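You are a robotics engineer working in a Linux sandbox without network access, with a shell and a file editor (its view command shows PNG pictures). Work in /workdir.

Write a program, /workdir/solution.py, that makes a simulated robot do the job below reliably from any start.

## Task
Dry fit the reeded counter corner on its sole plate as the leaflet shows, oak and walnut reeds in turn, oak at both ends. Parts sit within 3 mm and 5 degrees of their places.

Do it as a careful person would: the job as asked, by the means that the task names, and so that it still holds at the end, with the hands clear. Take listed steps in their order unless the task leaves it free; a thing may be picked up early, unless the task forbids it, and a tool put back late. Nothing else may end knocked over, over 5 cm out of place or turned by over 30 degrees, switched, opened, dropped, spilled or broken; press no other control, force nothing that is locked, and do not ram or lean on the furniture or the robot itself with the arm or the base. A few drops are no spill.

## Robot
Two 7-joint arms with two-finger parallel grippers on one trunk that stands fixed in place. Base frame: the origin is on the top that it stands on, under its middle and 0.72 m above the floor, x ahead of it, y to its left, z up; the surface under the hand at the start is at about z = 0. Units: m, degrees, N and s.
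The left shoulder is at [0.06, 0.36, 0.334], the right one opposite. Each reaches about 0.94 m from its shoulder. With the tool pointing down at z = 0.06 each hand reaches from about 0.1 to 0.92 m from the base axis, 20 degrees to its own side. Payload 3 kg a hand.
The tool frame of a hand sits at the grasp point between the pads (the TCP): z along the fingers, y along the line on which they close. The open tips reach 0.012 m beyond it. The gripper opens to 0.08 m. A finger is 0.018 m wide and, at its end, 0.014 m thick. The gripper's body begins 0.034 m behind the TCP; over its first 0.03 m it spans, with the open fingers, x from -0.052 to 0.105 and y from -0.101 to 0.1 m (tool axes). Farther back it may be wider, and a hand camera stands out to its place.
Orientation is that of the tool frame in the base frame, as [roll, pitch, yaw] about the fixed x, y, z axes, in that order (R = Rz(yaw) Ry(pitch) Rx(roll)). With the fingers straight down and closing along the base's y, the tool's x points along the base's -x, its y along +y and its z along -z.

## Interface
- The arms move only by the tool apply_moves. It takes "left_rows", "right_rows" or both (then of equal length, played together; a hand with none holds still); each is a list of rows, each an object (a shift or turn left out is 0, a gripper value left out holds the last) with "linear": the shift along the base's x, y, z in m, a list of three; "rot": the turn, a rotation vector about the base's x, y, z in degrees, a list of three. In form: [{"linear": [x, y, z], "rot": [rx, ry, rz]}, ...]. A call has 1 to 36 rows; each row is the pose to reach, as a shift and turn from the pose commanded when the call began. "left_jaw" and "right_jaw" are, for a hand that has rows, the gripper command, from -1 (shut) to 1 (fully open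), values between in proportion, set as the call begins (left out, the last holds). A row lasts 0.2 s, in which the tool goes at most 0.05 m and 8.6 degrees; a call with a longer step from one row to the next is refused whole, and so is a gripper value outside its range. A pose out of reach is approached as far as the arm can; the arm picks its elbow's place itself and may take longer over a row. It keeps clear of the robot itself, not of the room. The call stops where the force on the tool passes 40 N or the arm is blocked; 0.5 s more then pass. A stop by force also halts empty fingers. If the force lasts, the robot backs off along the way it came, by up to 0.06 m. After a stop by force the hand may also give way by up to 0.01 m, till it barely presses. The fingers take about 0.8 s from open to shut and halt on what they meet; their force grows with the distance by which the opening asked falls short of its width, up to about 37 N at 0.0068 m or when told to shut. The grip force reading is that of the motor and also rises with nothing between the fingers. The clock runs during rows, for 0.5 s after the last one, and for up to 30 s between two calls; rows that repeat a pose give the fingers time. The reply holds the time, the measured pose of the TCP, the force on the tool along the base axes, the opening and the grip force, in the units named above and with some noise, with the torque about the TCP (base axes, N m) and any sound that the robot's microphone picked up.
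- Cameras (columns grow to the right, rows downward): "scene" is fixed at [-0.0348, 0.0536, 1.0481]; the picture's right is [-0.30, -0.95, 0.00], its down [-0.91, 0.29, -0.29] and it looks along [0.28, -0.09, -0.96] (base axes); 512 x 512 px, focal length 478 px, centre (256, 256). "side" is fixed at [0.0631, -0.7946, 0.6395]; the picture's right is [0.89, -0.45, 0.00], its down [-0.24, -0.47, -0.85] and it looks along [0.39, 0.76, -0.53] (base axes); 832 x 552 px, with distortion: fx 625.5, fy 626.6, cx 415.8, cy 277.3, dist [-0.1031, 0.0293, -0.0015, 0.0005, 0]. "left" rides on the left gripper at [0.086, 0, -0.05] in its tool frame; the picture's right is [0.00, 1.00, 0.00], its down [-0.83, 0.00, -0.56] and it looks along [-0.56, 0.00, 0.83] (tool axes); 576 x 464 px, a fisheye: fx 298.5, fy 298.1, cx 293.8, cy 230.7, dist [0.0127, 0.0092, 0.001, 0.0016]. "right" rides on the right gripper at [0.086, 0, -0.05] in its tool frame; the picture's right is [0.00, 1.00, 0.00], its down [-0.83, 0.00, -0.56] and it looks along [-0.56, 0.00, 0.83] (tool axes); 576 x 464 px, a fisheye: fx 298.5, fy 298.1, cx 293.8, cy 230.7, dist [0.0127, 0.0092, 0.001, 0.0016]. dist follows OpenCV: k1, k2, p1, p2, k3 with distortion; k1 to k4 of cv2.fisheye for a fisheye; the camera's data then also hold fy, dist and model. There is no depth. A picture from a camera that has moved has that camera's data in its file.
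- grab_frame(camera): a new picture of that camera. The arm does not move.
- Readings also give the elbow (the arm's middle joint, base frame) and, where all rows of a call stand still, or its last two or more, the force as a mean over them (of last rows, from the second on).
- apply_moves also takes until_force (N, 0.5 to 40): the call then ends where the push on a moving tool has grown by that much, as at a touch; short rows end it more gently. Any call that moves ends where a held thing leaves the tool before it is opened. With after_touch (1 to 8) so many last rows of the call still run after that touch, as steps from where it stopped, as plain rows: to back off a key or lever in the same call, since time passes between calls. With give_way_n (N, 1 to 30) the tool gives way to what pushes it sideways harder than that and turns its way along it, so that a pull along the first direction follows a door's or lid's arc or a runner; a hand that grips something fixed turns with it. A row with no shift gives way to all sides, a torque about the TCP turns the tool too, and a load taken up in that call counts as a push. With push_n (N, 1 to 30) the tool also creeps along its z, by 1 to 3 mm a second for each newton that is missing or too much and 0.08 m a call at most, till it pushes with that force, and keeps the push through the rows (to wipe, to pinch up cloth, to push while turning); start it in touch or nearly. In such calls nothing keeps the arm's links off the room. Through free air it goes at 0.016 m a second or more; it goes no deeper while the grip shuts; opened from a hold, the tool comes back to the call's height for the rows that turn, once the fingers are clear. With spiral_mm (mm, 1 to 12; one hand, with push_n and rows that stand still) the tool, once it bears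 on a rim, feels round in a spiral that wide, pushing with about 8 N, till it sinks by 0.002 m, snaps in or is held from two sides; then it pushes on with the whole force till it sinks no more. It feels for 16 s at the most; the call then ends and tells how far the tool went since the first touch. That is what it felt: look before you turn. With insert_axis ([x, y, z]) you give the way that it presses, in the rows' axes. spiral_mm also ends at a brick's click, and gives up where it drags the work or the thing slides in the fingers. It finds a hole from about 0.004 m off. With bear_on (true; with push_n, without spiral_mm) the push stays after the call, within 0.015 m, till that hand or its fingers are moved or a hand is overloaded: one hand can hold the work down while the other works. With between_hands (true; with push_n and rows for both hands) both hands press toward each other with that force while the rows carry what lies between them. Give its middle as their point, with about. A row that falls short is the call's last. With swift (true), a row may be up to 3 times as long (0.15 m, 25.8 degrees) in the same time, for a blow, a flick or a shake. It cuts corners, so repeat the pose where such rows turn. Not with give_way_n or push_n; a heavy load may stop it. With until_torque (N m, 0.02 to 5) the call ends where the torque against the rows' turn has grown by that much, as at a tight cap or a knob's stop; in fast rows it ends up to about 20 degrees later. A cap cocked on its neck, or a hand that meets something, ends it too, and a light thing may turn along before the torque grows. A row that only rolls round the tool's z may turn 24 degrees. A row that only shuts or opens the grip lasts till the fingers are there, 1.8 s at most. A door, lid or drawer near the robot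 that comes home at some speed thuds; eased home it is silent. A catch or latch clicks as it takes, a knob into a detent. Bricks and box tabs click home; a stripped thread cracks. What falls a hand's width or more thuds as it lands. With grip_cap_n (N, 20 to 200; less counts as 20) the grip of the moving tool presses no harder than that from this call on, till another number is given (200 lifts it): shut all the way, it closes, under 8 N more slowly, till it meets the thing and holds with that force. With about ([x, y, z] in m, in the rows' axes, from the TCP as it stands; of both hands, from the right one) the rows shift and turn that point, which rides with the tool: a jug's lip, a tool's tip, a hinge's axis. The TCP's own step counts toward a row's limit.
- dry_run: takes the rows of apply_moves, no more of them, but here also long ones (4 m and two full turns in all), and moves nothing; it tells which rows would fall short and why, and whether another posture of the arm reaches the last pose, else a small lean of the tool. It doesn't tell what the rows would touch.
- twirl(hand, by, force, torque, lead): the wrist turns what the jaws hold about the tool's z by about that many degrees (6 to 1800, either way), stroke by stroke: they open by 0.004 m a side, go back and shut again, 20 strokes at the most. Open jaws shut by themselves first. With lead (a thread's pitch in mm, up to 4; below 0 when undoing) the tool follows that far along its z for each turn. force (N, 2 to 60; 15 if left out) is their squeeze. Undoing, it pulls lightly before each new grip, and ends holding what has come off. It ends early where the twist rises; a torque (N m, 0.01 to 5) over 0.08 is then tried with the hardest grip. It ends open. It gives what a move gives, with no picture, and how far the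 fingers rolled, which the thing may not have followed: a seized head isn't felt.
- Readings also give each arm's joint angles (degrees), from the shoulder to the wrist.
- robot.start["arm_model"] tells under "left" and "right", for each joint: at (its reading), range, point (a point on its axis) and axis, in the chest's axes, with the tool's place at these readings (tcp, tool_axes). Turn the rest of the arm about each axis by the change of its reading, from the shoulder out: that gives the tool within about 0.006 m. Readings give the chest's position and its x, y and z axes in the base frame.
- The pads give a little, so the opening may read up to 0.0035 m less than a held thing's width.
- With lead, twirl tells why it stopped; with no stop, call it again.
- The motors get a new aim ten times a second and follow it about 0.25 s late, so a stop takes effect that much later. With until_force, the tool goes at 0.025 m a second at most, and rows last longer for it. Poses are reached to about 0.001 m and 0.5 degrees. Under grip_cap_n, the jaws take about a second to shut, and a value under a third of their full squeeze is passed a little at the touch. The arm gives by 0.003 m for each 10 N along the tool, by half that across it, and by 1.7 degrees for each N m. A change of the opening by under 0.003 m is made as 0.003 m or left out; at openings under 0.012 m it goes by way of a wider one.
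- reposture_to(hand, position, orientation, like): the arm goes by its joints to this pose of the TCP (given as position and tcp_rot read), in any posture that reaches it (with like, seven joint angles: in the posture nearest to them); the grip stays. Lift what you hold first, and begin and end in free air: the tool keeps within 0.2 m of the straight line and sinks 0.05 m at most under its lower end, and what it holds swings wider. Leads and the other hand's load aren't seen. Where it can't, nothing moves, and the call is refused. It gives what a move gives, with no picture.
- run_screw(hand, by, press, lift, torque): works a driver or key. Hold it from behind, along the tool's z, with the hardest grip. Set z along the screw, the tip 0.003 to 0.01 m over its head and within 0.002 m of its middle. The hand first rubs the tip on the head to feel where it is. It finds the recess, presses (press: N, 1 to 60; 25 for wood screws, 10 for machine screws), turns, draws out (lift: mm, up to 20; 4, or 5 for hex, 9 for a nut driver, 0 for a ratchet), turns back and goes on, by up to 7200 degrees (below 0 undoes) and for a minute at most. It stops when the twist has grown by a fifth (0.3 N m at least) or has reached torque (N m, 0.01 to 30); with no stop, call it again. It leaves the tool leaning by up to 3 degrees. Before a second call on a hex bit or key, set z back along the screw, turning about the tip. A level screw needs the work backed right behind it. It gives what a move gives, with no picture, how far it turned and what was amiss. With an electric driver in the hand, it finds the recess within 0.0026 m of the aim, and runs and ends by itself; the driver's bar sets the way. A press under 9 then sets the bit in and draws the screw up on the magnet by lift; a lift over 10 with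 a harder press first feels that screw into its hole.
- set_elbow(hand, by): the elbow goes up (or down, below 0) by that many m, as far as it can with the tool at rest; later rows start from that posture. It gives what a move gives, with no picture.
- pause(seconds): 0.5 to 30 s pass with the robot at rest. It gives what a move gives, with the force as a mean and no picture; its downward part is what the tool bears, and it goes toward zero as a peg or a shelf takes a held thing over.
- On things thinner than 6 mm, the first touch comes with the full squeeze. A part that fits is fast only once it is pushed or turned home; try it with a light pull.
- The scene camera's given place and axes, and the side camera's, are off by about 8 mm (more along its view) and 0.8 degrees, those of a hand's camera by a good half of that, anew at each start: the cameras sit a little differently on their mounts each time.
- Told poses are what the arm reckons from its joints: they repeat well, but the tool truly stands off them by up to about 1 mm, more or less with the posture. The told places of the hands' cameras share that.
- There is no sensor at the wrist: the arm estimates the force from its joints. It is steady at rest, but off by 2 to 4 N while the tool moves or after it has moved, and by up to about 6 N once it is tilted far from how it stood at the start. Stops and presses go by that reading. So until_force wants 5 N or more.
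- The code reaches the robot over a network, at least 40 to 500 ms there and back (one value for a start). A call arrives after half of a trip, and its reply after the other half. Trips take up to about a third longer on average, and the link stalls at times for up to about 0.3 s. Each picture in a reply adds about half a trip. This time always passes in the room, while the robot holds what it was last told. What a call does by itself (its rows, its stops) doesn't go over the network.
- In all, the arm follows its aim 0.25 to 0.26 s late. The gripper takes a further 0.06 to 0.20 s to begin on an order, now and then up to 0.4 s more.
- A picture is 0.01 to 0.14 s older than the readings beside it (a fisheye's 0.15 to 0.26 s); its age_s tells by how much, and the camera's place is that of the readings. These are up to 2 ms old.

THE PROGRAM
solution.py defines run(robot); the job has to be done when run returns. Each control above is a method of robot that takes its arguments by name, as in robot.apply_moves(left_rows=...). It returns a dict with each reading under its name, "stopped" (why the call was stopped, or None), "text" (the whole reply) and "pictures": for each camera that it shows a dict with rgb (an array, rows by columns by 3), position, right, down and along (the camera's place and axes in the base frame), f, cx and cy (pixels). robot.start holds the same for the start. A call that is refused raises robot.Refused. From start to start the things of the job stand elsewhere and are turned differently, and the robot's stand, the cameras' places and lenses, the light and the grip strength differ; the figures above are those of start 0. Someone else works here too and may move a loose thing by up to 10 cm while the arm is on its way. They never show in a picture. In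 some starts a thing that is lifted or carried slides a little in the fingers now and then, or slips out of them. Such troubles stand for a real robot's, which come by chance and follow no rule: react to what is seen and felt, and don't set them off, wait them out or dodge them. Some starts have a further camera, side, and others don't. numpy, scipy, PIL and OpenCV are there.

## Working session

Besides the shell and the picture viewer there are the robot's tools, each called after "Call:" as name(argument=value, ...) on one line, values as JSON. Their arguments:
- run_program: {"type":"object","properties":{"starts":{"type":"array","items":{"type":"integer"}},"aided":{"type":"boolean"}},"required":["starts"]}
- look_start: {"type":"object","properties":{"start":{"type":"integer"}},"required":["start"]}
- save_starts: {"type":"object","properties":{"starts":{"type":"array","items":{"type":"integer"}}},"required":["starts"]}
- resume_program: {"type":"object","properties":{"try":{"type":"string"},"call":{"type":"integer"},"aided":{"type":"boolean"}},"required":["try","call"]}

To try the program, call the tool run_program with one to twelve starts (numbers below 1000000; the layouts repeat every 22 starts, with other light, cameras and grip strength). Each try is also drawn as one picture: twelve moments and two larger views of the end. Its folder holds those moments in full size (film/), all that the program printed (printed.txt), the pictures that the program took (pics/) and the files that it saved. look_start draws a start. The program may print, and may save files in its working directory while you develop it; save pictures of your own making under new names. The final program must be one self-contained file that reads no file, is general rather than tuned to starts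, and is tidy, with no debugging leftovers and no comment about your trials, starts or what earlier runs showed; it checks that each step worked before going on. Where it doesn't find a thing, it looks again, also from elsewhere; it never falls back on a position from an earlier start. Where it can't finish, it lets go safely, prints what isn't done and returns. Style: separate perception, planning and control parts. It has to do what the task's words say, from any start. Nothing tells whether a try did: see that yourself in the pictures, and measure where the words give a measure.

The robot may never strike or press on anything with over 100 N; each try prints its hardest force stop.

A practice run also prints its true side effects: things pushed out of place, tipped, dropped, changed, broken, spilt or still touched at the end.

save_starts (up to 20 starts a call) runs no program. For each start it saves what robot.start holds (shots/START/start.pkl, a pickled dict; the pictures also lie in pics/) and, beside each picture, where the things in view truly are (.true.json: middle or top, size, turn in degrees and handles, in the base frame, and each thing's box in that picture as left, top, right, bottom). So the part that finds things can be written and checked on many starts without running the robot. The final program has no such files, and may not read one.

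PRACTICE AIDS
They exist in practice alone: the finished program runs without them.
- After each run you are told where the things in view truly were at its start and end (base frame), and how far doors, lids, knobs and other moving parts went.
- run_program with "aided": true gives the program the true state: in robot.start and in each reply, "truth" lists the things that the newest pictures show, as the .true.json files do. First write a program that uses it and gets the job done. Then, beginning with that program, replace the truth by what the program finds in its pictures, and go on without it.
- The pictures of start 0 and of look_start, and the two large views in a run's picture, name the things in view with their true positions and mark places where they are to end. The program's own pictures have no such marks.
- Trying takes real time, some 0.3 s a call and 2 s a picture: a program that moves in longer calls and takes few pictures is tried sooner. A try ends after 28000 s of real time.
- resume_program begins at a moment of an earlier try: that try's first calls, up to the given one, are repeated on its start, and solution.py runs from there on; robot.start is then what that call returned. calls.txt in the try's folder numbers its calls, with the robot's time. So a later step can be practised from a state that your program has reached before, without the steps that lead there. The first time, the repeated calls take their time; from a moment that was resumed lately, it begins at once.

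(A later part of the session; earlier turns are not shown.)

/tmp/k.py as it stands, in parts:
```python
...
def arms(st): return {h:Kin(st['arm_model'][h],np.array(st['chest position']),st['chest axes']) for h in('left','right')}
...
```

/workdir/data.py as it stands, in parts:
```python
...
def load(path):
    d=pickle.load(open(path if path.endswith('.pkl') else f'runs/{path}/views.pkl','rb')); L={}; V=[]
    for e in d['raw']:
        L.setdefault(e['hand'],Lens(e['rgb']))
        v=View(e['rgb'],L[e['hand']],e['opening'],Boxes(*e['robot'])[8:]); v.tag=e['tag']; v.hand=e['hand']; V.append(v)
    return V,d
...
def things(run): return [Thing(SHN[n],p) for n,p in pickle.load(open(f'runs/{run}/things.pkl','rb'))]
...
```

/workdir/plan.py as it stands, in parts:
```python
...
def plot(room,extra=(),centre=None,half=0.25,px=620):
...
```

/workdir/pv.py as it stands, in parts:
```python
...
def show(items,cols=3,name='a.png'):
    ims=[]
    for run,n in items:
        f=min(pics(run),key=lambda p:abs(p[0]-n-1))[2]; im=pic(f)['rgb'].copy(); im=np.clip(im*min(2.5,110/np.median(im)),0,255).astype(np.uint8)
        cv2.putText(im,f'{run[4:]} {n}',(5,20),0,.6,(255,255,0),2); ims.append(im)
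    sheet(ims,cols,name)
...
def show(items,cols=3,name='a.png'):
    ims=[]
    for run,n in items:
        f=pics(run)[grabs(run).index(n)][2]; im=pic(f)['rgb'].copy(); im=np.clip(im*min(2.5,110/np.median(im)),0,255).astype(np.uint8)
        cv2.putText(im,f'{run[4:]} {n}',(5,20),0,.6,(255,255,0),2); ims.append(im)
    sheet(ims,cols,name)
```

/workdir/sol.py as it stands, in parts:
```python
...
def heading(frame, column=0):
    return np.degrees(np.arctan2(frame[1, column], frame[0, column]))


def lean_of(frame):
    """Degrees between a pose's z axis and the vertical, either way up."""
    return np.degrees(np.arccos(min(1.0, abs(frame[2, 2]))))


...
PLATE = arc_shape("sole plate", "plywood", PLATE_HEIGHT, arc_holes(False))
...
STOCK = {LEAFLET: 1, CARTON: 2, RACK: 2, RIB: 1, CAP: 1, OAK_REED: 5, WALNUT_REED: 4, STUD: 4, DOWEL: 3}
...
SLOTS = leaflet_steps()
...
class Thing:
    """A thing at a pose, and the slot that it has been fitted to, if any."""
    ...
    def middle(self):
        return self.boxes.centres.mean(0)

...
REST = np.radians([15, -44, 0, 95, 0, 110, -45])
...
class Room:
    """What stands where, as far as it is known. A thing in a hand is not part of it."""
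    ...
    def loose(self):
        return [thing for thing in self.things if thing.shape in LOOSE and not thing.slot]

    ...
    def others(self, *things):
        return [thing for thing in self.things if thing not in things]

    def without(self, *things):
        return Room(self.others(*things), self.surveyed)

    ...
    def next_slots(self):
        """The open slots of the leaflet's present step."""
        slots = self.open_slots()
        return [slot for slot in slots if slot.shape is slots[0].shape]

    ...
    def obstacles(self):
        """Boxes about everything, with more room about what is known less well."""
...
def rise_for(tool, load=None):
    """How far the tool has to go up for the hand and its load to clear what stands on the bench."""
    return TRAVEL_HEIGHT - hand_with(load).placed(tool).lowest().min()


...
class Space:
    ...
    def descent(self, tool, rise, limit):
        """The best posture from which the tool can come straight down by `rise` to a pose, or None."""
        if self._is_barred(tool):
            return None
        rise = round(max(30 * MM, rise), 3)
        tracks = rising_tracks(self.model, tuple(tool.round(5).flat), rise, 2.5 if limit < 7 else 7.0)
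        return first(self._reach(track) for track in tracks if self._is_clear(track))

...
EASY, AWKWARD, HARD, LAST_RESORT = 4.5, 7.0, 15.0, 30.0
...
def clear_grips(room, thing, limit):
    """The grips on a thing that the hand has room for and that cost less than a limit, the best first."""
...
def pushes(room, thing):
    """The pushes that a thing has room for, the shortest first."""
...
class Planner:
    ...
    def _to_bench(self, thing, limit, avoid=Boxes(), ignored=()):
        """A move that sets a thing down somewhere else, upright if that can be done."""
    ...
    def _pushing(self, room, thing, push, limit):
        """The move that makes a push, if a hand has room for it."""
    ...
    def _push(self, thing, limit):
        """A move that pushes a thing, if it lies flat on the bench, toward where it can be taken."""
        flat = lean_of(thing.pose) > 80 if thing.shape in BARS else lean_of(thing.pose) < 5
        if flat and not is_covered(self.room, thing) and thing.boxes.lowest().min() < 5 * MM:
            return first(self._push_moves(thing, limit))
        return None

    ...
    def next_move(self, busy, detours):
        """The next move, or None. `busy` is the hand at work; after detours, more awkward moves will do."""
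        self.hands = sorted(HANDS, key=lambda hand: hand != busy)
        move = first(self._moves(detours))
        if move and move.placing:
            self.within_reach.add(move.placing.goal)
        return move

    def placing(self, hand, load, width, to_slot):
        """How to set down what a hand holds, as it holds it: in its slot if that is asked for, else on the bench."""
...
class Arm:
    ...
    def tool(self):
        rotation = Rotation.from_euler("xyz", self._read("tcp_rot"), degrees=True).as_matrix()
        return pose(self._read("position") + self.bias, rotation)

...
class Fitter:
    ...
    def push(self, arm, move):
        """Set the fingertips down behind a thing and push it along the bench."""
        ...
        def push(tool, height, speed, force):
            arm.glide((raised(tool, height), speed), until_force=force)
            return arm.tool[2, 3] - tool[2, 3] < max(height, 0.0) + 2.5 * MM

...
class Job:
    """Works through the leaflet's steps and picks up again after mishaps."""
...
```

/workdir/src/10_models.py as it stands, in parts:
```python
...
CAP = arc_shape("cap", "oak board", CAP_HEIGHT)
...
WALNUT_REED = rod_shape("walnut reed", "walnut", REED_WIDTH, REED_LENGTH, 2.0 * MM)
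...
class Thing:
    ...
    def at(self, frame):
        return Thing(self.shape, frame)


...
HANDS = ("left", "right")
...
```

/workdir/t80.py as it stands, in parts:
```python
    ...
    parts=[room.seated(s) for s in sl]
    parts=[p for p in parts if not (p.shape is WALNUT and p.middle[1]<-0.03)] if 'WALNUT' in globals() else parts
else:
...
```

```bash
cd /workdir && sed -n 1,312p src/50_transfer.py; cat data.py | head -30; cat plan.py | head -30
```

```text
# =============================================================================
# Planning: grips and goals
# =============================================================================

# How far from its end a bar is held, in millimetres, each with its cost.
UPRIGHT_DEPTHS = {STUD: ((22, 0), (14, 0.8), (2, 3)), DOWEL: ((6, 0), (0, 1), (-5, 3)),
                  **dict.fromkeys(REEDS, ((12, 0), (2, 1.5)))}
LYING_DEPTHS = {STUD: ((28, 0), (40, 0.7), (51, 1.5), (5, 4), (70, 4)), DOWEL: ((5, 0), (9, 1), (14, 2)),
                **dict.fromkeys(REEDS, ((12, 0), (25, 0.7), (40, 1.5), (55, 2.5), (80, 4)))}
# Ways to come down with open jaws, the roomiest first: the gap to the thing, the berth to others, the cost.
APPROACHES = ((10 * MM, 6 * MM, 0.0), (6 * MM, 4 * MM, 0.6), (4 * MM, 2 * MM, 1.8), (2.5 * MM, 0.7 * MM, 4.5))
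# Limits to the cost of a move.
EASY, AWKWARD, HARD, LAST_RESORT = 4.5, 7.0, 15.0, 30.0
PAD_HALF_WIDTH = 9 * MM
PUSH_GAP = 5 * MM
# How far the end of a lopsided load may sink on its way, as its weight turns it in the jaws.
DROOP = 0.1


@dataclass
class Grip:
    """Where the tool takes a thing. `load` is the thing in the tool's frame, its z toward the end that is to be up.

    A `rough` grip is only good for moving the thing to where there is more room.
    """
    tool: np.ndarray
    load: Thing
    width: float
    opening: float = 0.0
    cost: float = 0.0
    rough: bool = False


def pad_reach(degrees):
    """How far the pads stand out from the TCP along a direction that is so many degrees off the fingers'."""
    return FINGER_TIP * abs(np.cos(np.radians(degrees))) + PAD_HALF_WIDTH * abs(np.sin(np.radians(degrees)))


def is_lopsided(load):
    """Whether a load is the heavy cap, held near one of its ends."""
    x, y, _ = inverse(load.pose)[:3, 3]
    return load.shape is CAP and abs(np.degrees(np.arctan2(y, x))) > 22


def arc_grips(thing):
    for angle, spin, lean in itertools.product(range(-35, 36, 5), (0, 180), (0, 15, -15, 30, -30)):
        spot = on_arc((ARC_INNER + ARC_OUTER) / 2, angle, 3.5 * MM + pad_reach(lean))
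        tool = spot @ turn("z", spin) @ turn("y", lean) @ TOOL_DOWN
        load = thing.at(inverse(tool))
        cost = (angle / 14) ** 2 + abs(lean) / 8 + 2.0 * (tool[2, 0] < -0.1) + 12.0 * is_lopsided(load)
        yield Grip(thing.pose @ tool, load, ARC_OUTER - ARC_INNER, cost=cost, rough=is_lopsided(load))


def bar_holds(thing, breadth):
    """Offset, depth, lean and cost of the holds on a bar that is so broad across the jaws."""
    if thing.lying:
        for (depth, cost), lean in itertools.product(LYING_DEPTHS[thing.shape], range(-90, 91, 15)):
            offset = np.sign(lean) * max(0.0, pad_reach(90 - lean) + 2.2 * MM - breadth / 2)
            yield offset, depth * MM, lean, cost + abs(lean) / 45
    else:
        small = thing.shape is DOWEL
        offsets, leans = (0, 3, -3, 5, -5) if small else (0,), list(range(-45, 46, 15)) + [55, -55] * small
        for (depth, cost), lean, offset in itertools.product(UPRIGHT_DEPTHS[thing.shape], leans, offsets):
            yield (offset + small * lean / 10) * MM, depth * MM, lean, cost + abs(lean) / 8 + offset ** 2 / 7


def bar_grips(thing):
    shape = thing.shape
    for frame in (thing.pose, thing.pose @ turn("x", 180)):
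        level = np.degrees(np.arctan2(frame[2, 1], frame[2, 0]))
        spins = (0, 90, 180, 270) if not shape.round else (level, level + 180) if thing.lying else range(0, 360, 15)
        for spin in spins if frame[2, 2] > -0.7 else ():
            sideways = not shape.round and spin % 180 > 0
            breadth, width = shape.size[1::-1] if sideways else shape.size[:2]
            for offset, depth, lean, cost in bar_holds(thing, breadth):
                hold = shift(offset, 0, shape.size[2] / 2 - depth) @ turn("y", lean) @ TOOL_DOWN
                tool = frame @ turn("z", spin) @ hold
                by_tenon = sideways and depth < 8 * MM
                if by_tenon and depth + pad_reach(lean) > TENON_LENGTH - 1.5 * MM:
                    continue
                if tool[2, 2] < -0.55 and abs(tool[2, 1]) < 0.6:
                    yield Grip(tool, thing.at(inverse(hold) @ turn("z", 90 * sideways)),
                               TENON_WIDTH if by_tenon else width, cost=cost + 1.5 * (sideways and not thing.lying))


def pinches(thing):
    """Rough grips on a lying dowel, endwise or aslant."""
    flat = pose(thing.middle) @ turn("z", heading(thing.pose, 2))
    for spin, lean in itertools.product(range(0, 360, 15), (0, 15, -15, 25, -25, 45, -45)):
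        along, across = np.abs([np.sin(np.radians(spin)), np.cos(np.radians(spin))])
        for offset in () if along < 0.1 else (0,) if across > 0.3 else (0, 3, -3, 6, -6):
            tool = (flat @ turn("z", spin) @ shift(offset * MM, 0, pad_reach(lean) + 2.2 * MM - DOWEL_WIDTH / 2)
                    @ turn("y", lean) @ TOOL_DOWN)
            tool = pose(-FINGER_TIP / 2 * tool[:3, 2] * (1, 1, 0)) @ tool
            yield Grip(tool, thing.at(inverse(tool) @ flat @ turn("y", 90)),
                       along * DOWEL_LENGTH + across * DOWEL_WIDTH,
                       cost=4 + 2 * across + abs(lean) / 15 + offset ** 2 / 18, rough=True)


def shoulder_grips(thing):
    """Rough grips on a lying stud, lengthwise between its shoulders: beside the tenons or above them."""
    clear, flat = TENON_WIDTH / 2 + 2 * MM, abs(thing.pose[2, 1]) > 0.7
    for spin, side, lean in itertools.product((90, -90), (1, -1), (0, 15, 28)):
        aside = clear + pad_reach(90 - lean) if flat else FINGER_TIP * np.sin(np.radians(lean))
        above = pad_reach(lean) + (2.2 * MM - thing.shape.size[1] / 2 if flat else clear)
        tool = (pose(thing.middle) @ turn("z", heading(thing.pose, 2) + spin) @ shift(side * aside, 0, above)
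                @ turn("y", side * lean) @ TOOL_DOWN)
        yield Grip(tool, thing.at(inverse(tool) @ thing.pose), STUD_LENGTH - 2 * TENON_LENGTH,
                   cost=4 + lean / 15, rough=True)


def all_grips(thing):
    if thing.shape in ARCS:
        return list(arc_grips(thing))
    rough = {DOWEL: pinches, STUD: shoulder_grips}.get(thing.shape)
    return list(bar_grips(thing)) + list(rough(thing) if rough and lean_of(thing.pose) > 80 else ())


def shortfall(tool, load, width, opening, berth, obstacles):
    """How far above a tool pose the hand has to stop, with its jaws on the load as well as open."""
    own = load.boxes.placed(tool)
    return 0.8 * MM + max(PALM.placed(tool).landing(obstacles + own, berth + 3 * MM) + 3 * MM,
                          (fingers(width) + fingers(opening)).placed(tool).landing(obstacles, berth),
                          fingers(opening).placed(tool).landing(own.grown(-0.5 * MM), 0.0))


def is_covered(room, thing):
    """Whether something is in the way of lifting a thing straight up."""
    bored = ARCS + (RACK,) if thing.shape in BARS and lean_of(thing.pose) < 30 else ()
    above = [other for other in room.others(thing) if other.shape not in bored and not other.slot]
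    return thing.boxes.grown(-3 * MM).landing(boxes_of(above), 0.0) > 4 * MM


def clear_grips(room, thing, limit):
    """The grips on a thing that the hand has room for and that cost less than a limit, the best first."""
    obstacles = room.without(thing).obstacles()
    grips = [] if is_covered(room, thing) else all_grips(thing)
    queue = sorted((grip.cost, k, 0) for k, grip in enumerate(grips))
    while queue and queue[0][0] < limit:
        cost, k, level = heapq.heappop(queue)
        grip, (gap, berth, _) = grips[k], APPROACHES[level]
        opening = min(JAW_OPEN, grip.width + 2 * gap)
        if shortfall(grip.tool, grip.load, grip.width, opening, berth, obstacles) <= 0:
            yield replace(grip, opening=opening, cost=cost)
        elif level + 1 < len(APPROACHES):
            heapq.heappush(queue, (grip.cost + APPROACHES[level + 1][2], k, level + 1))


def slot_goals(room, load):
    """For each open slot of a load that nothing loose lies over, the part in it in each of its equal turns."""
    shape, clutter = load.shape, boxes_of(room.loose())
    turns = (0,) if shape in ARCS else range(0, 360, 30 if shape.round else 180)
    for slot in room.next_slots():
        part = room.seated(slot)
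        if slot.shape is shape and part.boxes.landing(clutter, 2 * MM) <= 0:
            yield [Thing(shape, part.pose @ turn("z", a), slot) for a in turns]


def bench_goals(room, load, lying=False, avoid=Boxes()):
    """For each of the roomiest spots of the bench, the load set down there in many turns.
    An arc may also be laid on an empty rack."""
    shape, (_, far, right, left) = load.shape, room.bench(0.16)
    obstacles = room.obstacles() + boxes_of(room.seated(slot) for slot in SLOTS) + avoid
    spots = lattice(np.arange(0.2, far, 0.02), np.arange(right, left, 0.02), [0.02])
    low, high = (obstacles.distances(spots + z * UP).min(1) for z in (0.0, 0.04))
    ranges = length(spots[:, None, :2] - SHOULDERS)
    merit = (np.minimum(low, 0.12 if shape in ARCS else 0.07) + np.minimum(high, 0.12)
             - 0.7 * np.abs(ranges - ranges.clip(0.3, 0.8)).sum(1) - 0.06 * length(spots - room.plate.middle))
    attitudes = [shift(-STUD_RADIUS) if shape in ARCS else EYE]
    if lying:
        attitudes = [turn("y", side) @ turn("z", roll)
                     for side in (90, -90) for roll in ((0,) if shape.round else (0, 90))]
    chosen = []
    for spot in spots[np.argsort(-merit)[:300]]:
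        if len(chosen) < 8 and all(length(spot - other) > 0.05 for other in chosen):
            chosen.append(spot)
            goals = [Thing(shape, pose(spot) @ turn("z", a) @ b) for a in range(0, 360, 30) for b in attitudes]
            goals = [goal.at(raised(goal.pose, -goal.boxes.lowest().min())) for goal in goals]
            yield [goal for goal in goals if goal.boxes.landing(obstacles, 22 * MM) < 1 * MM]
    for rack in room.of(RACK) if shape in ARCS else ():
        goals = [Thing(shape, rack.pose @ turn("z", a) @ shift(-STUD_RADIUS, 0, RACK_HEIGHT)) for a in (90, -90)]
        yield [goal for goal in goals if goal.boxes.landing(obstacles, 15 * MM) < 1 * MM]


def nudged(room, part, along, out):
    """A seated part's pose, moved along the sole plate's arc and out from its centre."""
    centre = room.plate.pose
    outward = unit((part.middle - centre[:3, 3]) * (1, 1, 0))
    return pose(out * outward) @ centre @ turn("z", np.degrees(along / STUD_RADIUS)) @ inverse(centre) @ part.pose


def sidestep(room, load, tool, width):
    """The nearest tool pose, on the same level, from which a load can rise past the robot's trunk."""
    obstacles, middle = room.obstacles(), pose(tool[:3, 3])
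    options = sorted(itertools.product(np.arange(0, 0.08, 0.008), range(0, 360, 20), (0, 8, -8, 16, -16)),
                     key=lambda option: option[0] + abs(option[2]) / 500)
    for distance, bearing, angle in options:
        end = middle @ turn("z", bearing) @ shift(distance) @ turn("z", angle - bearing) @ inverse(middle) @ tool
        if load.boxes.placed(end).landing(TRUNK, 1 * MM) < 5 * MM:
            way = [between(tool, end, share) for share in (0.25, 0.5, 0.75, 1.0)]
            if not distance + abs(angle) or (load.boxes + PALM + fingers(width)).placed(way).gap(obstacles) > -1 * MM:
                return end
    return tool


@dataclass
class Push:
    """The fingertips, set down as one of the grips, go along `way`; the thing is expected to move by `slide`."""
    grips: list
    way: np.ndarray
    slide: np.ndarray

    def track(self, tool):
        """The tool poses along the push."""
        shares = np.linspace(0, 1, 2 + int(length(self.way) / 0.015))
        return np.array([pose(share * self.way) @ tool for share in shares])


def push_faces(thing):
    """Frames at the spots where a thing can be pushed, with x pointing into it; each with the spread of the
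    fingertips and the degrees by which the push may stray from that direction."""
    if thing.shape in ARCS:
        ground, strays = pose(thing.pose[:3, 3] * (1, 1, 0)) @ turn("z", heading(thing.pose)), (0, 20, -20)
        walls = [ground @ shift(ARC_INNER), ground @ shift(ARC_OUTER) @ turn("z", 180)]
        ends = [ground @ on_arc((ARC_INNER + ARC_OUTER) / 2, side * ARC_HALF_ANGLE) @ turn("z", 90 + 90 * side)
                for side in (1, -1)]
        return [(wall, 60 * MM, strays) for wall in walls] + [(end, 0.0, strays) for end in ends]
    ground = pose(thing.middle * (1, 1, 0)) @ turn("z", heading(thing.pose, 2))
    faces = [(ground @ turn("z", a) @ shift(-thing.shape.size[2] / 2), 0.0, (0, 12, -12, 20, -20, 30, -30))
             for a in (0, 180)]
    faces += [(ground @ turn("z", a), 0.0 if thing.shape is DOWEL else 45 * MM, (0,)) for a in (90, -90)]
    if thing.shape in REEDS:
        faces += [(ground @ shift(end) @ turn("z", a), 0.0, (0,)) for end in (45 * MM, -45 * MM) for a in (90, -90)]
    return faces


def trailed(thing, spot, way):
    """How a thing slides on the bench when one spot of it is moved along a way and friction holds back the rest."""
    spread = 0.075 if thing.shape in ARCS else 0.28 * thing.shape.size[2]
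    lever, angle = (spot - thing.middle) * (1, 1, 0), 0.0
    for _ in range(8):
        angle += np.degrees(cross(carry(turn("z", angle), lever), way / 8)[2] / (dot(lever, lever) + spread ** 2))
    return pose(spot + way) @ turn("z", angle) @ pose(-spot)


def is_free(tools, opening, obstacles):
    """Whether the empty hand has room to come down to each of the tool poses."""
    return (PALM.placed(tools).landing(obstacles, 5 * MM) < -4 * MM
            and fingers(opening).placed(tools).landing(obstacles, 2 * MM) < -2 * MM)


def pushers(thing, face, spread, obstacles):
    """Grips that put the fingertips just above the bench, a little behind a thing that is to be pushed."""
    downward = raised(turn("y", 90) @ inverse(face), 1.0)
    target, spins = thing.boxes.placed(downward), (0, 180) if spread else (0, 180, 90, 270)
    for aside, lean, spin in itertools.product((0, 5, -5), (0, 15, -15, 28, -28, 50, -50), spins):
        tool = turn("z", spin) @ turn("y", lean) @ TOOL_DOWN
        tool = face @ pose(-FINGER_TIP * tool[:3, 2] * (1, 1, 0) + (0, aside * MM, pad_reach(lean) + 2.5 * MM)) @ tool
        touch = fingers(spread).placed(downward @ tool).landing(target, 0.0)
        start = pose(-(touch + PUSH_GAP) * face[:3, 0]) @ tool
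        if PALM.placed(downward @ tool).landing(target, 3 * MM) < touch - 5 * MM and is_free(start, spread, obstacles):
            yield Grip(start, thing.at(inverse(start) @ thing.pose), spread, spread)


def slides(room, thing, direction, motion):
    """The ways along a direction that a thing has room for, each with its motion."""
    obstacles, (near, far, right, left) = room.without(thing).obstacles(), room.bench(0.1)
    for distance in np.arange(0.02, 0.3, 0.015):
        slide = motion(distance * direction)
        if abs(heading(slide)) > 28 or thing.boxes.grown(-3 * MM).placed(slide).gap(obstacles) < 0:
            return
        x, y, _ = carry(slide, thing.middle)
        if near < x < far and right < y < left:
            yield distance * direction, slide


def pushes(room, thing):
    """The pushes that a thing has room for, the shortest first."""
    obstacles, found = room.without(thing).obstacles(), []
    for face, spread, strays in push_faces(thing):
        grips = list(pushers(thing, face, spread, obstacles))
        for stray in strays if grips else ():
            motion = pose if thing.shape.round and not stray else partial(trailed, thing, face[:3, 3])
            found += [Push(grips, way + PUSH_GAP * unit(way), slide)
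                      for way, slide in slides(room, thing, (face @ turn("z", stray))[:3, 0], motion)]
    return sorted(found, key=lambda push: length(push.way))


# =============================================================================
# Planning: the next move
# =============================================================================

@dataclass
class Placing:
    """How a load is set down. `goal` is the thing as it is to end up."""
    goal: Thing
    opening: float
    reach: Reach
    cost: float


@dataclass
class Move:
    """A thing is taken and carried to its placing, or else pushed along the bench."""
    thing: Thing
    grip: Grip
    hand: str
    reach: Reach
    placing: Placing = None
    push: Push = None


import pickle,time,glob,sys,numpy as np,cv2
from sol import *
import sol
np.set_printoptions(suppress=True,linewidth=200,precision=3)
def load(path):
    d=pickle.load(open(path if path.endswith('.pkl') else f'runs/{path}/views.pkl','rb')); L={}; V=[]
    for e in d['raw']:
        L.setdefault(e['hand'],Lens(e['rgb']))
        v=View(e['rgb'],L[e['hand']],e['opening'],Boxes(*e['robot'])[8:]); v.tag=e['tag']; v.hand=e['hand']; V.append(v)
    return V,d
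COL={'stud':(0,255,0),'dowel':(255,0,255),'oak reed':(255,255,0),'walnut reed':(255,0,0)}
def draw(v,things,scale=1,gain=None,hide=True):
    gain=gain or 110/np.median(v.image)
    im=cv2.resize(np.clip(v.image*min(gain,2.5),0,255).astype(np.uint8),None,fx=scale,fy=scale,interpolation=cv2.INTER_CUBIC)
    for t in things:
        for p in v.project(visible_edges(v,t,boxes_of([o for o in things if o is not t and hide]))[1]): cv2.circle(im,tuple(((p+.5)*scale-.5).round().astype(int)),0,COL.get(t.shape.name,(0,255,255)))
    return im
def sheet(ims,cols,name):
    ims=list(ims); ims+= [np.zeros_like(ims[0])]*(-len(ims)%cols)
    cv2.imwrite('v/'+name,np.vstack([np.hstack(ims[i:i+cols]) for i in range(0,len(ims),cols)])[...,::-1])
from tr import truth as _truth
SH={'curved top rib':RIB,'curved oak cap':CAP,'oak reed':OAK_REED,'walnut reed':WALNUT_REED,'plywood stud':STUD,'beech dowel':DOWEL}
def truth(st):
    out=[]
    for t in _truth(st%22):
        sh=SH[t['name']]; c=np.array(t['centre'])
        if sh in ARCS: T=pose(c*(1,1,0))@turn('z',t['yaw']-90)@shift(-.1442)
        elif t['tilt']<45: T=pose(c)@turn('z',t['yaw'])
        else: T=pose(c)
        th=Thing(sh,T); th.tilt=t['tilt']; th.yaw=t['yaw']; out.append(th)
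from st import *
def plot(room,extra=(),centre=None,half=0.25,px=620):
    x0,y0=(0.33,room.plate.middle[1]) if centre is None else centre[:2]
    k=px/2/half; im=np.full((px,px,3),255,np.uint8)
    f=lambda p:np.stack([px/2-(p[...,1]-y0)*k,px/2-(p[...,0]-x0)*k],-1)
    def boxes(b,col,fill):
        for c in sorted(b.corners(),key=lambda c:c[:,2].max()):
            if c[:,2].min()>0.5: continue
            h=cv2.convexHull((f(c)*8).astype(np.int32))
            if fill: cv2.fillPoly(im,[h],col,cv2.LINE_AA,3)
            else: cv2.polylines(im,[h],True,col,1,cv2.LINE_AA,3)
    boxes(TRUNK+CAMERA_POST,(210,210,210),True); boxes(BRACKETS.placed(room.plate.pose),(90,90,90),True)
    C={'stud':(0,170,0),'dowel':(255,0,255),'oak reed':(220,170,0),'walnut reed':(120,40,0),'top rib':(230,220,150),'cap':(200,130,60)}
    for t in sorted(room.things,key=lambda t:t.middle[2]): boxes(t.boxes,C.get(t.shape.name,(170,190,220)),True)
    for b,col in extra: boxes(b,col,False)
    cv2.rectangle(im,(0,0),(px-1,px-1),(0,0,0))
    return im
if __name__=='__main__':
    ims=[]
    for run,call,c in (('024_start40',84,(.25,-.28)),('024_start41',232,(.52,-.5)),('024_start43',68,(.33,.08)),('024_start36',68,(.45,-.25))):
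        import os
        calls=sorted(int(f.split('state')[-1][:-4]) for f in glob.glob(f'runs/{run}/state*.pkl')); call=min(calls,key=lambda n:abs(n-call))
        ims.append(plot(state(run,call).room,centre=c,half=.22,px=520))
    sheet(ims,2,'a.png')
```

```bash
cd /workdir && cat st.py | head -40; sed -i 's/p.shape is WALNUT and/p.shape is WALNUT_REED and/; s/ if .WALNUT. in globals() else parts//' t80.py && cat > t81.py <<'E'
from data import *
from plan import plot
import sys,time
def mkroom(run):
    S={s.name:s for s in STOCK+(PLATE,)} if isinstance(STOCK,tuple) else {s.name:s for s in list(STOCK)+[PLATE]}
    return Room([Thing(S[n],p,SLOTS[k] if k is not None else None) for n,p,k in pickle.load(open(f'v/room_{run}.pkl','rb'))],True)
class R: pass
def mkjob(room):
    r=R(); r.start=pickle.load(open(sorted(glob.glob('shots/*/start.pkl'))[0],'rb'))
    j=Job(r); j.room.things=room.things; j.room.surveyed=True
    for a in j.rig.arms.values(): j.rig.arms[a.hand].readings[f'{a.hand}_joint angles']=np.degrees(REST)
    return j
def tell(m):
    if not m: return None
    s=f'{m.thing.shape.name} {m.hand} lean {lean_of(m.grip.tool):.0f} cost {m.grip.cost:.1f} at {m.grip.tool[:3,3].round(3)}'
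    return s+(f' -> {m.placing.goal.middle.round(3)} slot {bool(m.placing.goal.slot)}' if m.placing else f' push {m.push.way.round(3)}')
if __name__=='__main__':
    run=sys.argv[1]; room=mkroom(run); j=mkjob(room); t=time.time()
    th=[t_ for t_ in room.loose() if t_.shape is room.next_slots()[0].shape]
    print([(x.shape.name,x.middle.round(3)) for x in th],flush=True)
    cv2.imwrite(f'v/plan_{run}.png',plot(room,centre=th[0].middle if th else None)[...,::-1])
    for x in th:
        gs=list(clear_grips(room,x,99)); print(len(gs),'clear grips',[(round(g.cost,1),round(lean_of(g.tool))) for g in gs[:12]],'pushes',len(pushes(room,x)),flush=True)
    print(tell(j.planner.next_move('right',0)),time.time()-t)
E
( (OMP_NUM_THREADS=1 timeout 100 python3 t80.py 036_start112 509 549; OMP_NUM_THREADS=1 timeout 60 python3 t81.py 036_start112) > o1.txt 2>&1 &  OMP_NUM_THREADS=1 timeout 100 python3 t81.py 036_start166 > o2.txt 2>&1; wait); cat o1.txt o2.txt
```

```text
from data import *
import sol
_SH = {s.name: s for s in list(STOCK) + [PLATE]}
def lt(ts): return [Thing(_SH[n], p, SLOTS[k] if k is not None else None) for n, p, k in ts]
def state(run, call):
    d=pickle.load(open(f'runs/{run}/state{call}.pkl','rb'))
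    class R:
        start={**d['start'], **d['readings'], 'arm_model': d['start']['arm_model']}
        Refused=KeyError
        reposture_to=apply_moves=pause=None
    job=Job(R); job.room.things[:]=lt(d['things']); job.room.surveyed=d['surveyed']; job.arm=job.rig.arms[d['hand']]
    for h,(lens,bias,load) in d['arms'].items():
        x=job.rig.arms[h]; x.lens=Lens.__new__(Lens); x.lens.__dict__.update(lens or {}); x.bias=bias; x.load=first(lt(load))
    return job
_L={}
def view(run,no):
    e=pickle.load(open(f'runs/{run}/view{no:03d}.pkl','rb'))
    L=_L.setdefault((run,e['hand']),Lens(e['rgb'])); L.bench_colour=e['bench']
    last=sorted(glob.glob(f'runs/{run}/state*.pkl'),key=lambda f:int(f.split('state')[-1][:-4]))[-1]
    lens=pickle.load(open(last,'rb'))['arms'][e['hand']][0]
    L.error=lens['error'] if lens else e['error']
    v=View(e['rgb'],L,e['opening'],Boxes(*e['robot'])[8:]); v.tag=e['tag']; v.hand=e['hand']; v.things=lt(e['things']); v.load=first(lt(e['load'])); v.truth=e['truth']; v.call=e['call']; v.no=no; v.opening=e['opening']
    return v
def swings(run):
    out=[]; f=open(f'runs/{run}/swings.pkl','rb')
    while True:
        try: out.append(pickle.load(f))
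        except EOFError: return out
def near_state(arg):
    run,call=arg.split(':'); calls=[int(f.split('state')[-1][:-4]) for f in glob.glob(f'runs/{run}/state*.pkl')]
    job=state(run,min(calls,key=lambda n:abs(n-int(call))))
    for h in HANDS: job.arm.readings[h+'_joint angles']=np.degrees(REST)
    return job
fixed [('sole plate', array([0.285, 0.049, 0.012])), ('leaflet', array([0.659, 0.057, 0.133])), ('carton', array([0.654, 0.48 , 0.035])), ('carton', array([ 0.654, -0.391,  0.035])), ('rack', array([ 0.397, -0.233,  0.013])), ('rack', array([0.403, 0.329, 0.013]))] 14.411795616149902
13 [('leaflet', 0), ('carton', 0), ('rack', 0), ('top rib', 0), ('cap', 1), ('oak reed', 0), ('walnut reed', 1), ('stud', 0), ('dowel', 3)] (-0.1, 0.75, np.float64(-0.5706453410995606), np.float64(0.6693546589004394))
found False cap [ 0.195 -0.152  0.011]
found False walnut reed [0.57  0.313 0.012]
found False dowel [ 0.507 -0.291  0.014]
found False dowel [ 0.52  -0.123  0.014]
found False dowel [ 0.462 -0.194  0.014]
24.713263750076294
[('walnut reed', array([0.57 , 0.313, 0.012]))]
0 clear grips [] pushes 10
None 23.572898387908936
[('cap', array([ 0.11 , -0.09 ,  0.011]))]
0 clear grips [] pushes 3
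None 23.665260791778564
```

```bash
cd /workdir && python3 -c "
import cv2,numpy as np
cv2.imwrite('v/a.png',np.hstack([cv2.imread(f'v/plan_036_start{s}.png') for s in (112,166)]))
from pv import *
show([('036_start166',n) for n in (70,73,92,100,105)]+[('036_start160',n) for n in (94,113,121,139,147,165,173)],cols=4,name='b.png')
"; grep -n "def when_due" -A14 src/35_room.py; grep -n "def obstacles" -A14 src/35_room.py; grep -n "^PALM\|^TRUNK\|^CAMERA_POST" -A6 src/10_models.py
```

```text
70:    def when_due(self, shape):
71-        """The room as it will be when the last part of a shape is to be fetched."""
72-        slots = self.open_slots()
73-        before = slots[:max(k for k, slot in enumerate(slots) if slot.shape is shape)]
74-        used = [thing for thing in self.loose() if thing.shape in {slot.shape for slot in before} - {shape}]
75-        return Room(self.others(*used) + [self.seated(slot) for slot in before], self.surveyed)
76-
77-    def obstacles(self):
78-        """Boxes about everything, with more room about what is known less well."""
79-        sets = [CAMERA_POST, TRUNK] + [thing.boxes.grown(BERTHS.get(thing.shape, 0.0)) for thing in self.things]
80-        if self.of(PLATE):
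81-            sets += [BRACKETS.placed(self.plate.pose), SIDES.placed(shift(y=self.plate.middle[1]))]
82-        else:
83-            sets.append(SIDES[:1].placed(shift(y=FARTHEST_RIGHT)))
84-        if not self.surveyed:
77:    def obstacles(self):
78-        """Boxes about everything, with more room about what is known less well."""
79-        sets = [CAMERA_POST, TRUNK] + [thing.boxes.grown(BERTHS.get(thing.shape, 0.0)) for thing in self.things]
80-        if self.of(PLATE):
81-            sets += [BRACKETS.placed(self.plate.pose), SIDES.placed(shift(y=self.plate.middle[1]))]
82-        else:
83-            sets.append(SIDES[:1].placed(shift(y=FARTHEST_RIGHT)))
84-        if not self.surveyed:
85-            sets.append(UNSEEN[:1])
86-        if not self.of(LEAFLET):
87-            sets.append(UNSEEN[1:].placed(shift(x=0.04 * self.surveyed)))
88-        return Boxes.joined(sets)
89-
90-
270:CAMERA_POST = Boxes.spanning((-60, 58, -56, 56, 0, 110), (-110, 10, -35, 35, 0, 300), (-150, -20, -45, 45, 0, 1000),
271-                             (-200, 60, -130, 130, 930, 1200))
272-SHOULDERS = np.array([[0.06, 0.36], [0.06, -0.36]])
273-# The arms' round feet and the trunk between them. They overhang the bench, so flat things can lie beneath.
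274-FOOT = Boxes([turn("z", a) for a in range(0, 180, 20)], [(99 * MM, 17.5 * MM, 59 * MM)] * 9)
275:TRUNK = (FOOT.placed([shift(x, y, 89 * MM) for x, y in SHOULDERS])
276-         + Boxes.spanning((-100, 25, -360, 360, 30, 148)))
277:PALM = Boxes.spanning((-22, 22, -102, 102, -60, -34), (-33, 33, -104, 104, -110, -60),
278-                      (-53, -30, -18, 18, -88, -44), (70, 107, -18, 18, -88, -44),
279-                      (20, 80, -10, 10, -100, -66), (-46, 46, -100, 100, -160, -110))
280-
281-
282-@lru_cache(maxsize=256)
283-def fingers(opening):
```

View /workdir/v/a.png

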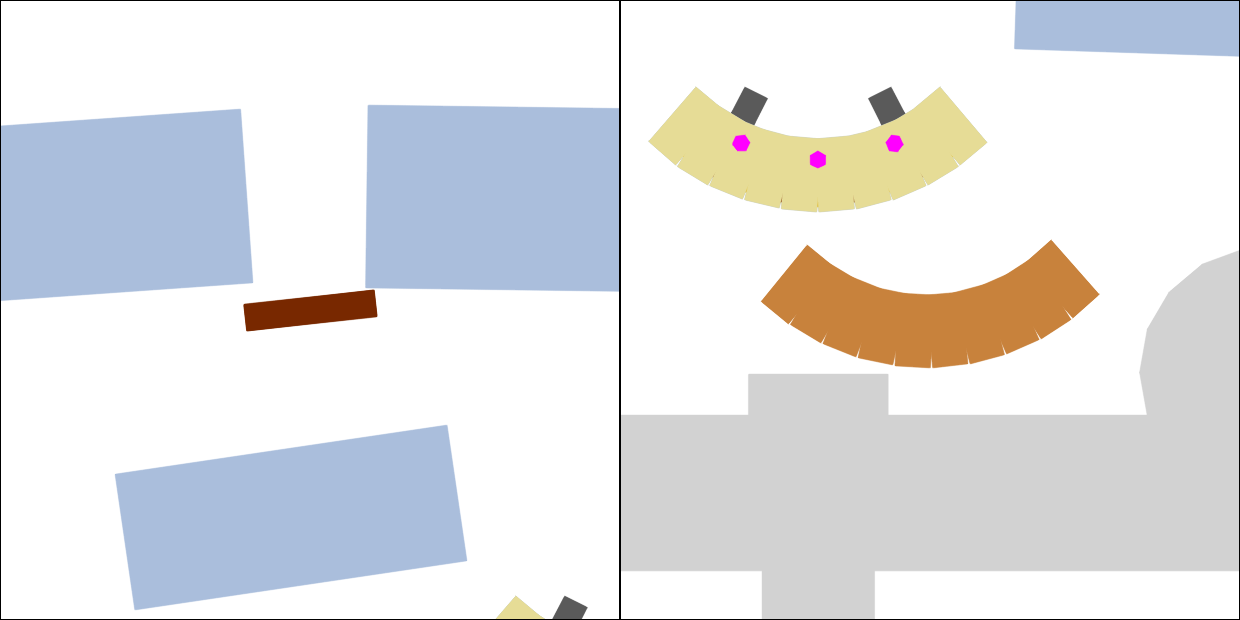

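View /workdir/v/b.png

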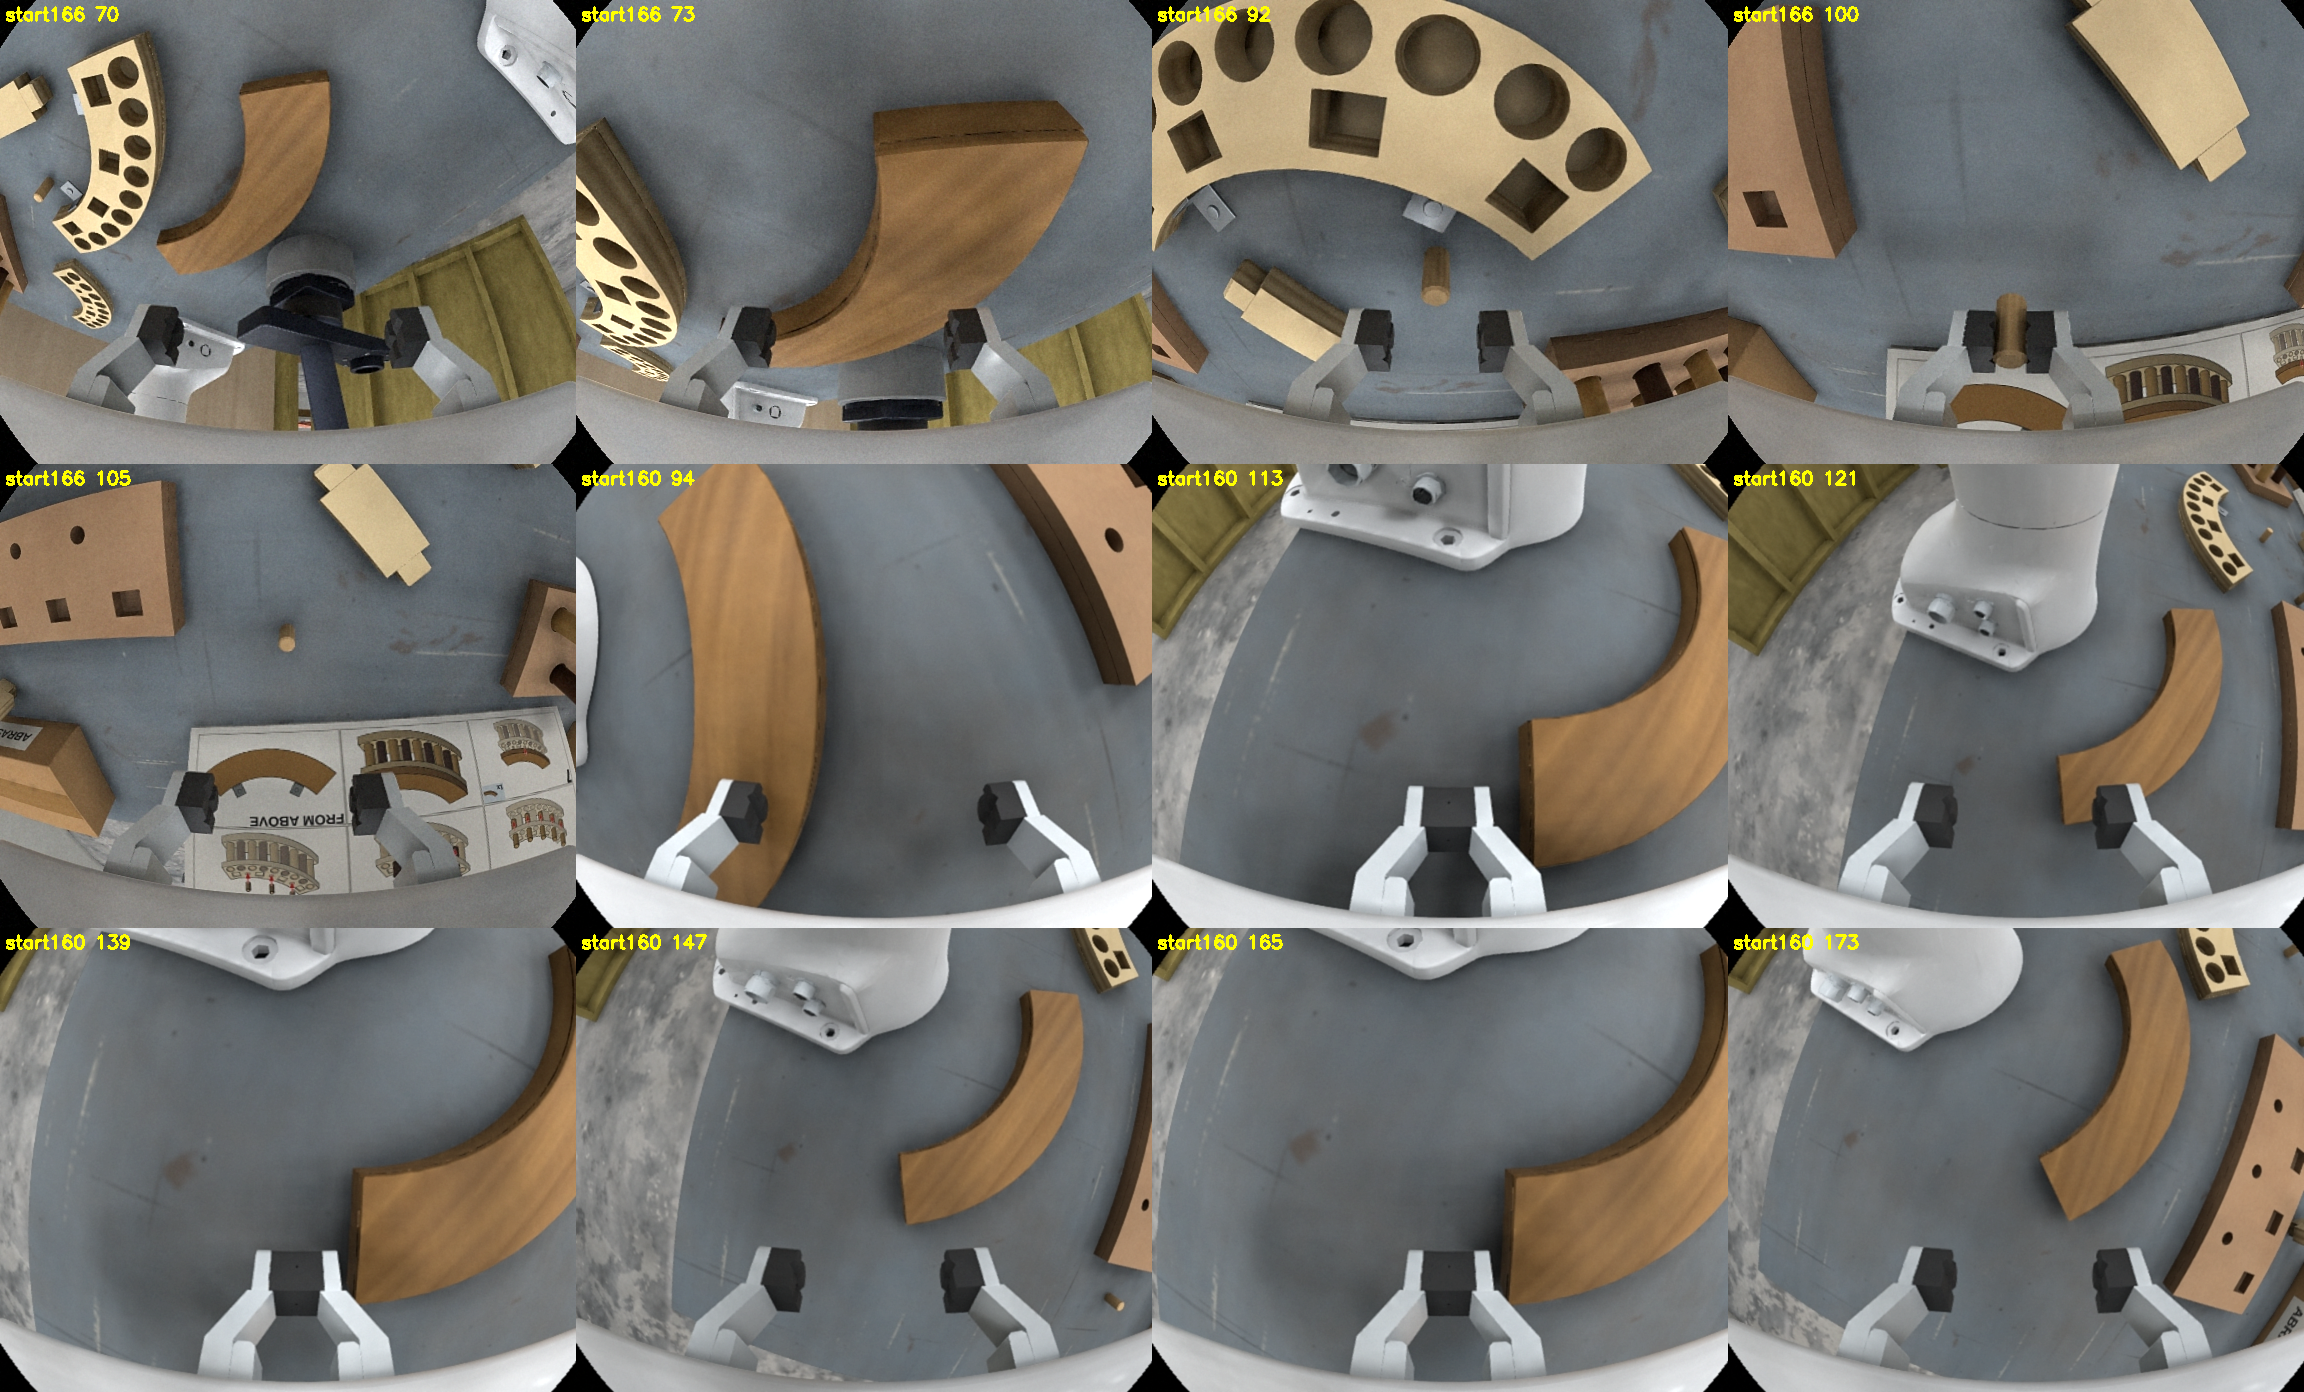

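```bash
cd /workdir && grep -n "^BERTHS" -A3 src/*.py; grep -n "^LEAFLET" -B3 -A6 src/10_models.py; cat > t82.py <<'E'
from t81 import *
run=sys.argv[1]; room=mkroom(run)
if len(sys.argv)>2: room.things[:]=[t for t in room.things if not t.slot]
j=mkjob(room); P=j.planner; room=j.room
x=[t_ for t_ in room.loose() if t_.shape in (CAP if '166' in run else WALNUT_REED,)][0]
gs=list(clear_grips(room,x,99)); print(len(gs),'clear grips',[(round(g.cost,1),round(lean_of(g.tool)),g.tool[:2,3].round(3)) for g in gs[:12]],flush=True)
obs=room.without(x).obstacles()
for g in gs[:8]:
    print([ (lambda r: r and round(r.cost,1))(P.space_for(h,obs).descent(g.tool,rise_for(g.tool,g.load),30)) for h in HANDS],end=' ')
print()
for p in pushes(room,x):
    m=x.at(p.slide@x.pose); r2=Room(room.others(x)+[m],True)
    print(p.way.round(3),'turn %.0f'%heading(p.slide),len(p.grips),'can push',bool(P._pushing(room,x,p,30)),'grips after',[round(g.cost,1) for g in itertools.islice(clear_grips(r2,m,99),3)],flush=True)
t=time.time()
for lim in (HARD,LAST_RESORT): print(lim,tell(P._to_bench(x,lim)),tell(P._push(x,lim)),time.time()-t,flush=True)
E
( OMP_NUM_THREADS=1 timeout 60 python3 t82.py 036_start112 > o1.txt 2>&1 &  (OMP_NUM_THREADS=1 timeout 45 python3 t82.py 036_start166 early; ) > o2.txt 2>&1; wait); cat o1.txt o2.txt
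```

```text
src/35_room.py:11:BERTHS = {LEAFLET: 6 * MM, CARTON: 3 * MM}
src/35_room.py-12-
src/35_room.py-13-
src/35_room.py-14-class Room:
13-DOWEL_LENGTH, DOWEL_WIDTH, DOWEL_DEPTH = 28 * MM, 12 * MM, 12 * MM
14-PLAY = 0.4 * MM
15-RACK_HEIGHT, RACK_FLOOR = 26 * MM, 6 * MM
16:LEAFLET_WIDTH, LEAFLET_LENGTH, LEAFLET_LEAN = 0.422, 0.303, 28.7
17-
18-
19-@dataclass(eq=False)
20-class Shape:
21-    """What a kind of thing looks like and what room it takes.
22-
--
191-DOWEL = rod_shape("dowel", "beech", DOWEL_WIDTH, DOWEL_LENGTH, 1.5 * MM)
192-RACK = block_shape("rack", "fibreboard", 0.270, 0.110, RACK_HEIGHT)
193-CARTON = block_shape("carton", "card", 0.230, 0.140, 0.070)
194:LEAFLET = leaflet_shape()
195-ARCS, REEDS = (PLATE, RIB, CAP), (OAK_REED, WALNUT_REED)
196-BARS = (STUD, DOWEL) + REEDS
197-LOOSE = (RIB, CAP) + BARS
198-BRACKETS = Boxes([on_arc(ARC_INNER - out * MM, a, up * MM) for out, up in ((12, 3), (1.5, 10)) for a in (-27, 27)],
199-                 np.repeat([(10, 13, 3), (10, 1.5, 10)], 2, 0) * MM)
200-STOCK = {LEAFLET: 1, CARTON: 2, RACK: 2, RIB: 1, CAP: 1, OAK_REED: 5, WALNUT_REED: 4, STUD: 4, DOWEL: 3}
0 clear grips []

[ 0.011 -0.022  0.   ] turn -6 7 can push True grips after []
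[ 0.015 -0.02   0.   ] turn -9 7 can push True grips after []
[ 0.003 -0.025  0.   ] turn 0 7 can push True grips after [6.0, 6.0]
[ 0.008 -0.024  0.   ] turn -4 7 can push True grips after []
[ 0.024 -0.032  0.   ] turn -17 7 can push False grips after []
[ 0.013 -0.038  0.   ] turn -8 7 can push True grips after []
[ 0.018 -0.036  0.   ] turn -12 7 can push True grips after []
[ 0.025 -0.049  0.   ] turn -19 7 can push True grips after []
[ 0.033 -0.044  0.   ] turn -27 7 can push False grips after []
[ 0.017 -0.052  0.   ] turn -12 7 can push True grips after []
15.0 None None 20.123687028884888
30.0 None None 38.85408663749695
0 clear grips []

[-0.011  0.022  0.   ] turn -1 7 can push True grips after []
[-0.018  0.017  0.   ] turn -4 7 can push True grips after []
[-0.017 -0.018  0.   ] turn 4 16 can push True grips after []
[-0.01  -0.023  0.   ] turn 1 16 can push True grips after []
[-0.022 -0.011  0.   ] turn 5 16 can push True grips after []
[-0.023  0.01   0.   ] turn -5 7 can push True grips after []
[-0.028 -0.029  0.   ] turn 6 16 can push True grips after []
[-0.016 -0.037  0.   ] turn 2 16 can push True grips after []
[-0.022 -0.05   0.   ] turn 3 16 can push True grips after []
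[-0.028 -0.064  0.   ] turn 4 16 can push True grips after []
[-0.034 -0.078  0.   ] turn 6 16 can push False grips after []
[-0.041 -0.091  0.   ] turn 7 16 can push False grips after []
[-0.047 -0.105  0.   ] turn 8 16 can push False grips after []
[-0.053 -0.119  0.   ] turn 10 16 can push False grips after []
[-0.059 -0.133  0.   ] turn 12 16 can push False grips after []
[-0.065 -0.146  0.   ] turn 13 16 can push False grips after []
[-0.071 -0.16   0.   ] turn 15 16 can push False grips after []
[-0.077 -0.174  0.   ] turn 17 16 can push False grips after []
[-0.083 -0.187  0.   ] turn 19 16 can push False grips after []
[-0.089 -0.201  0.   ] turn 22 16 can push False grips after []
[-0.095 -0.215  0.   ] turn 24 16 can push False grips after []
[-0.101 -0.229  0.   ] turn 27 16 can push False grips after []
```

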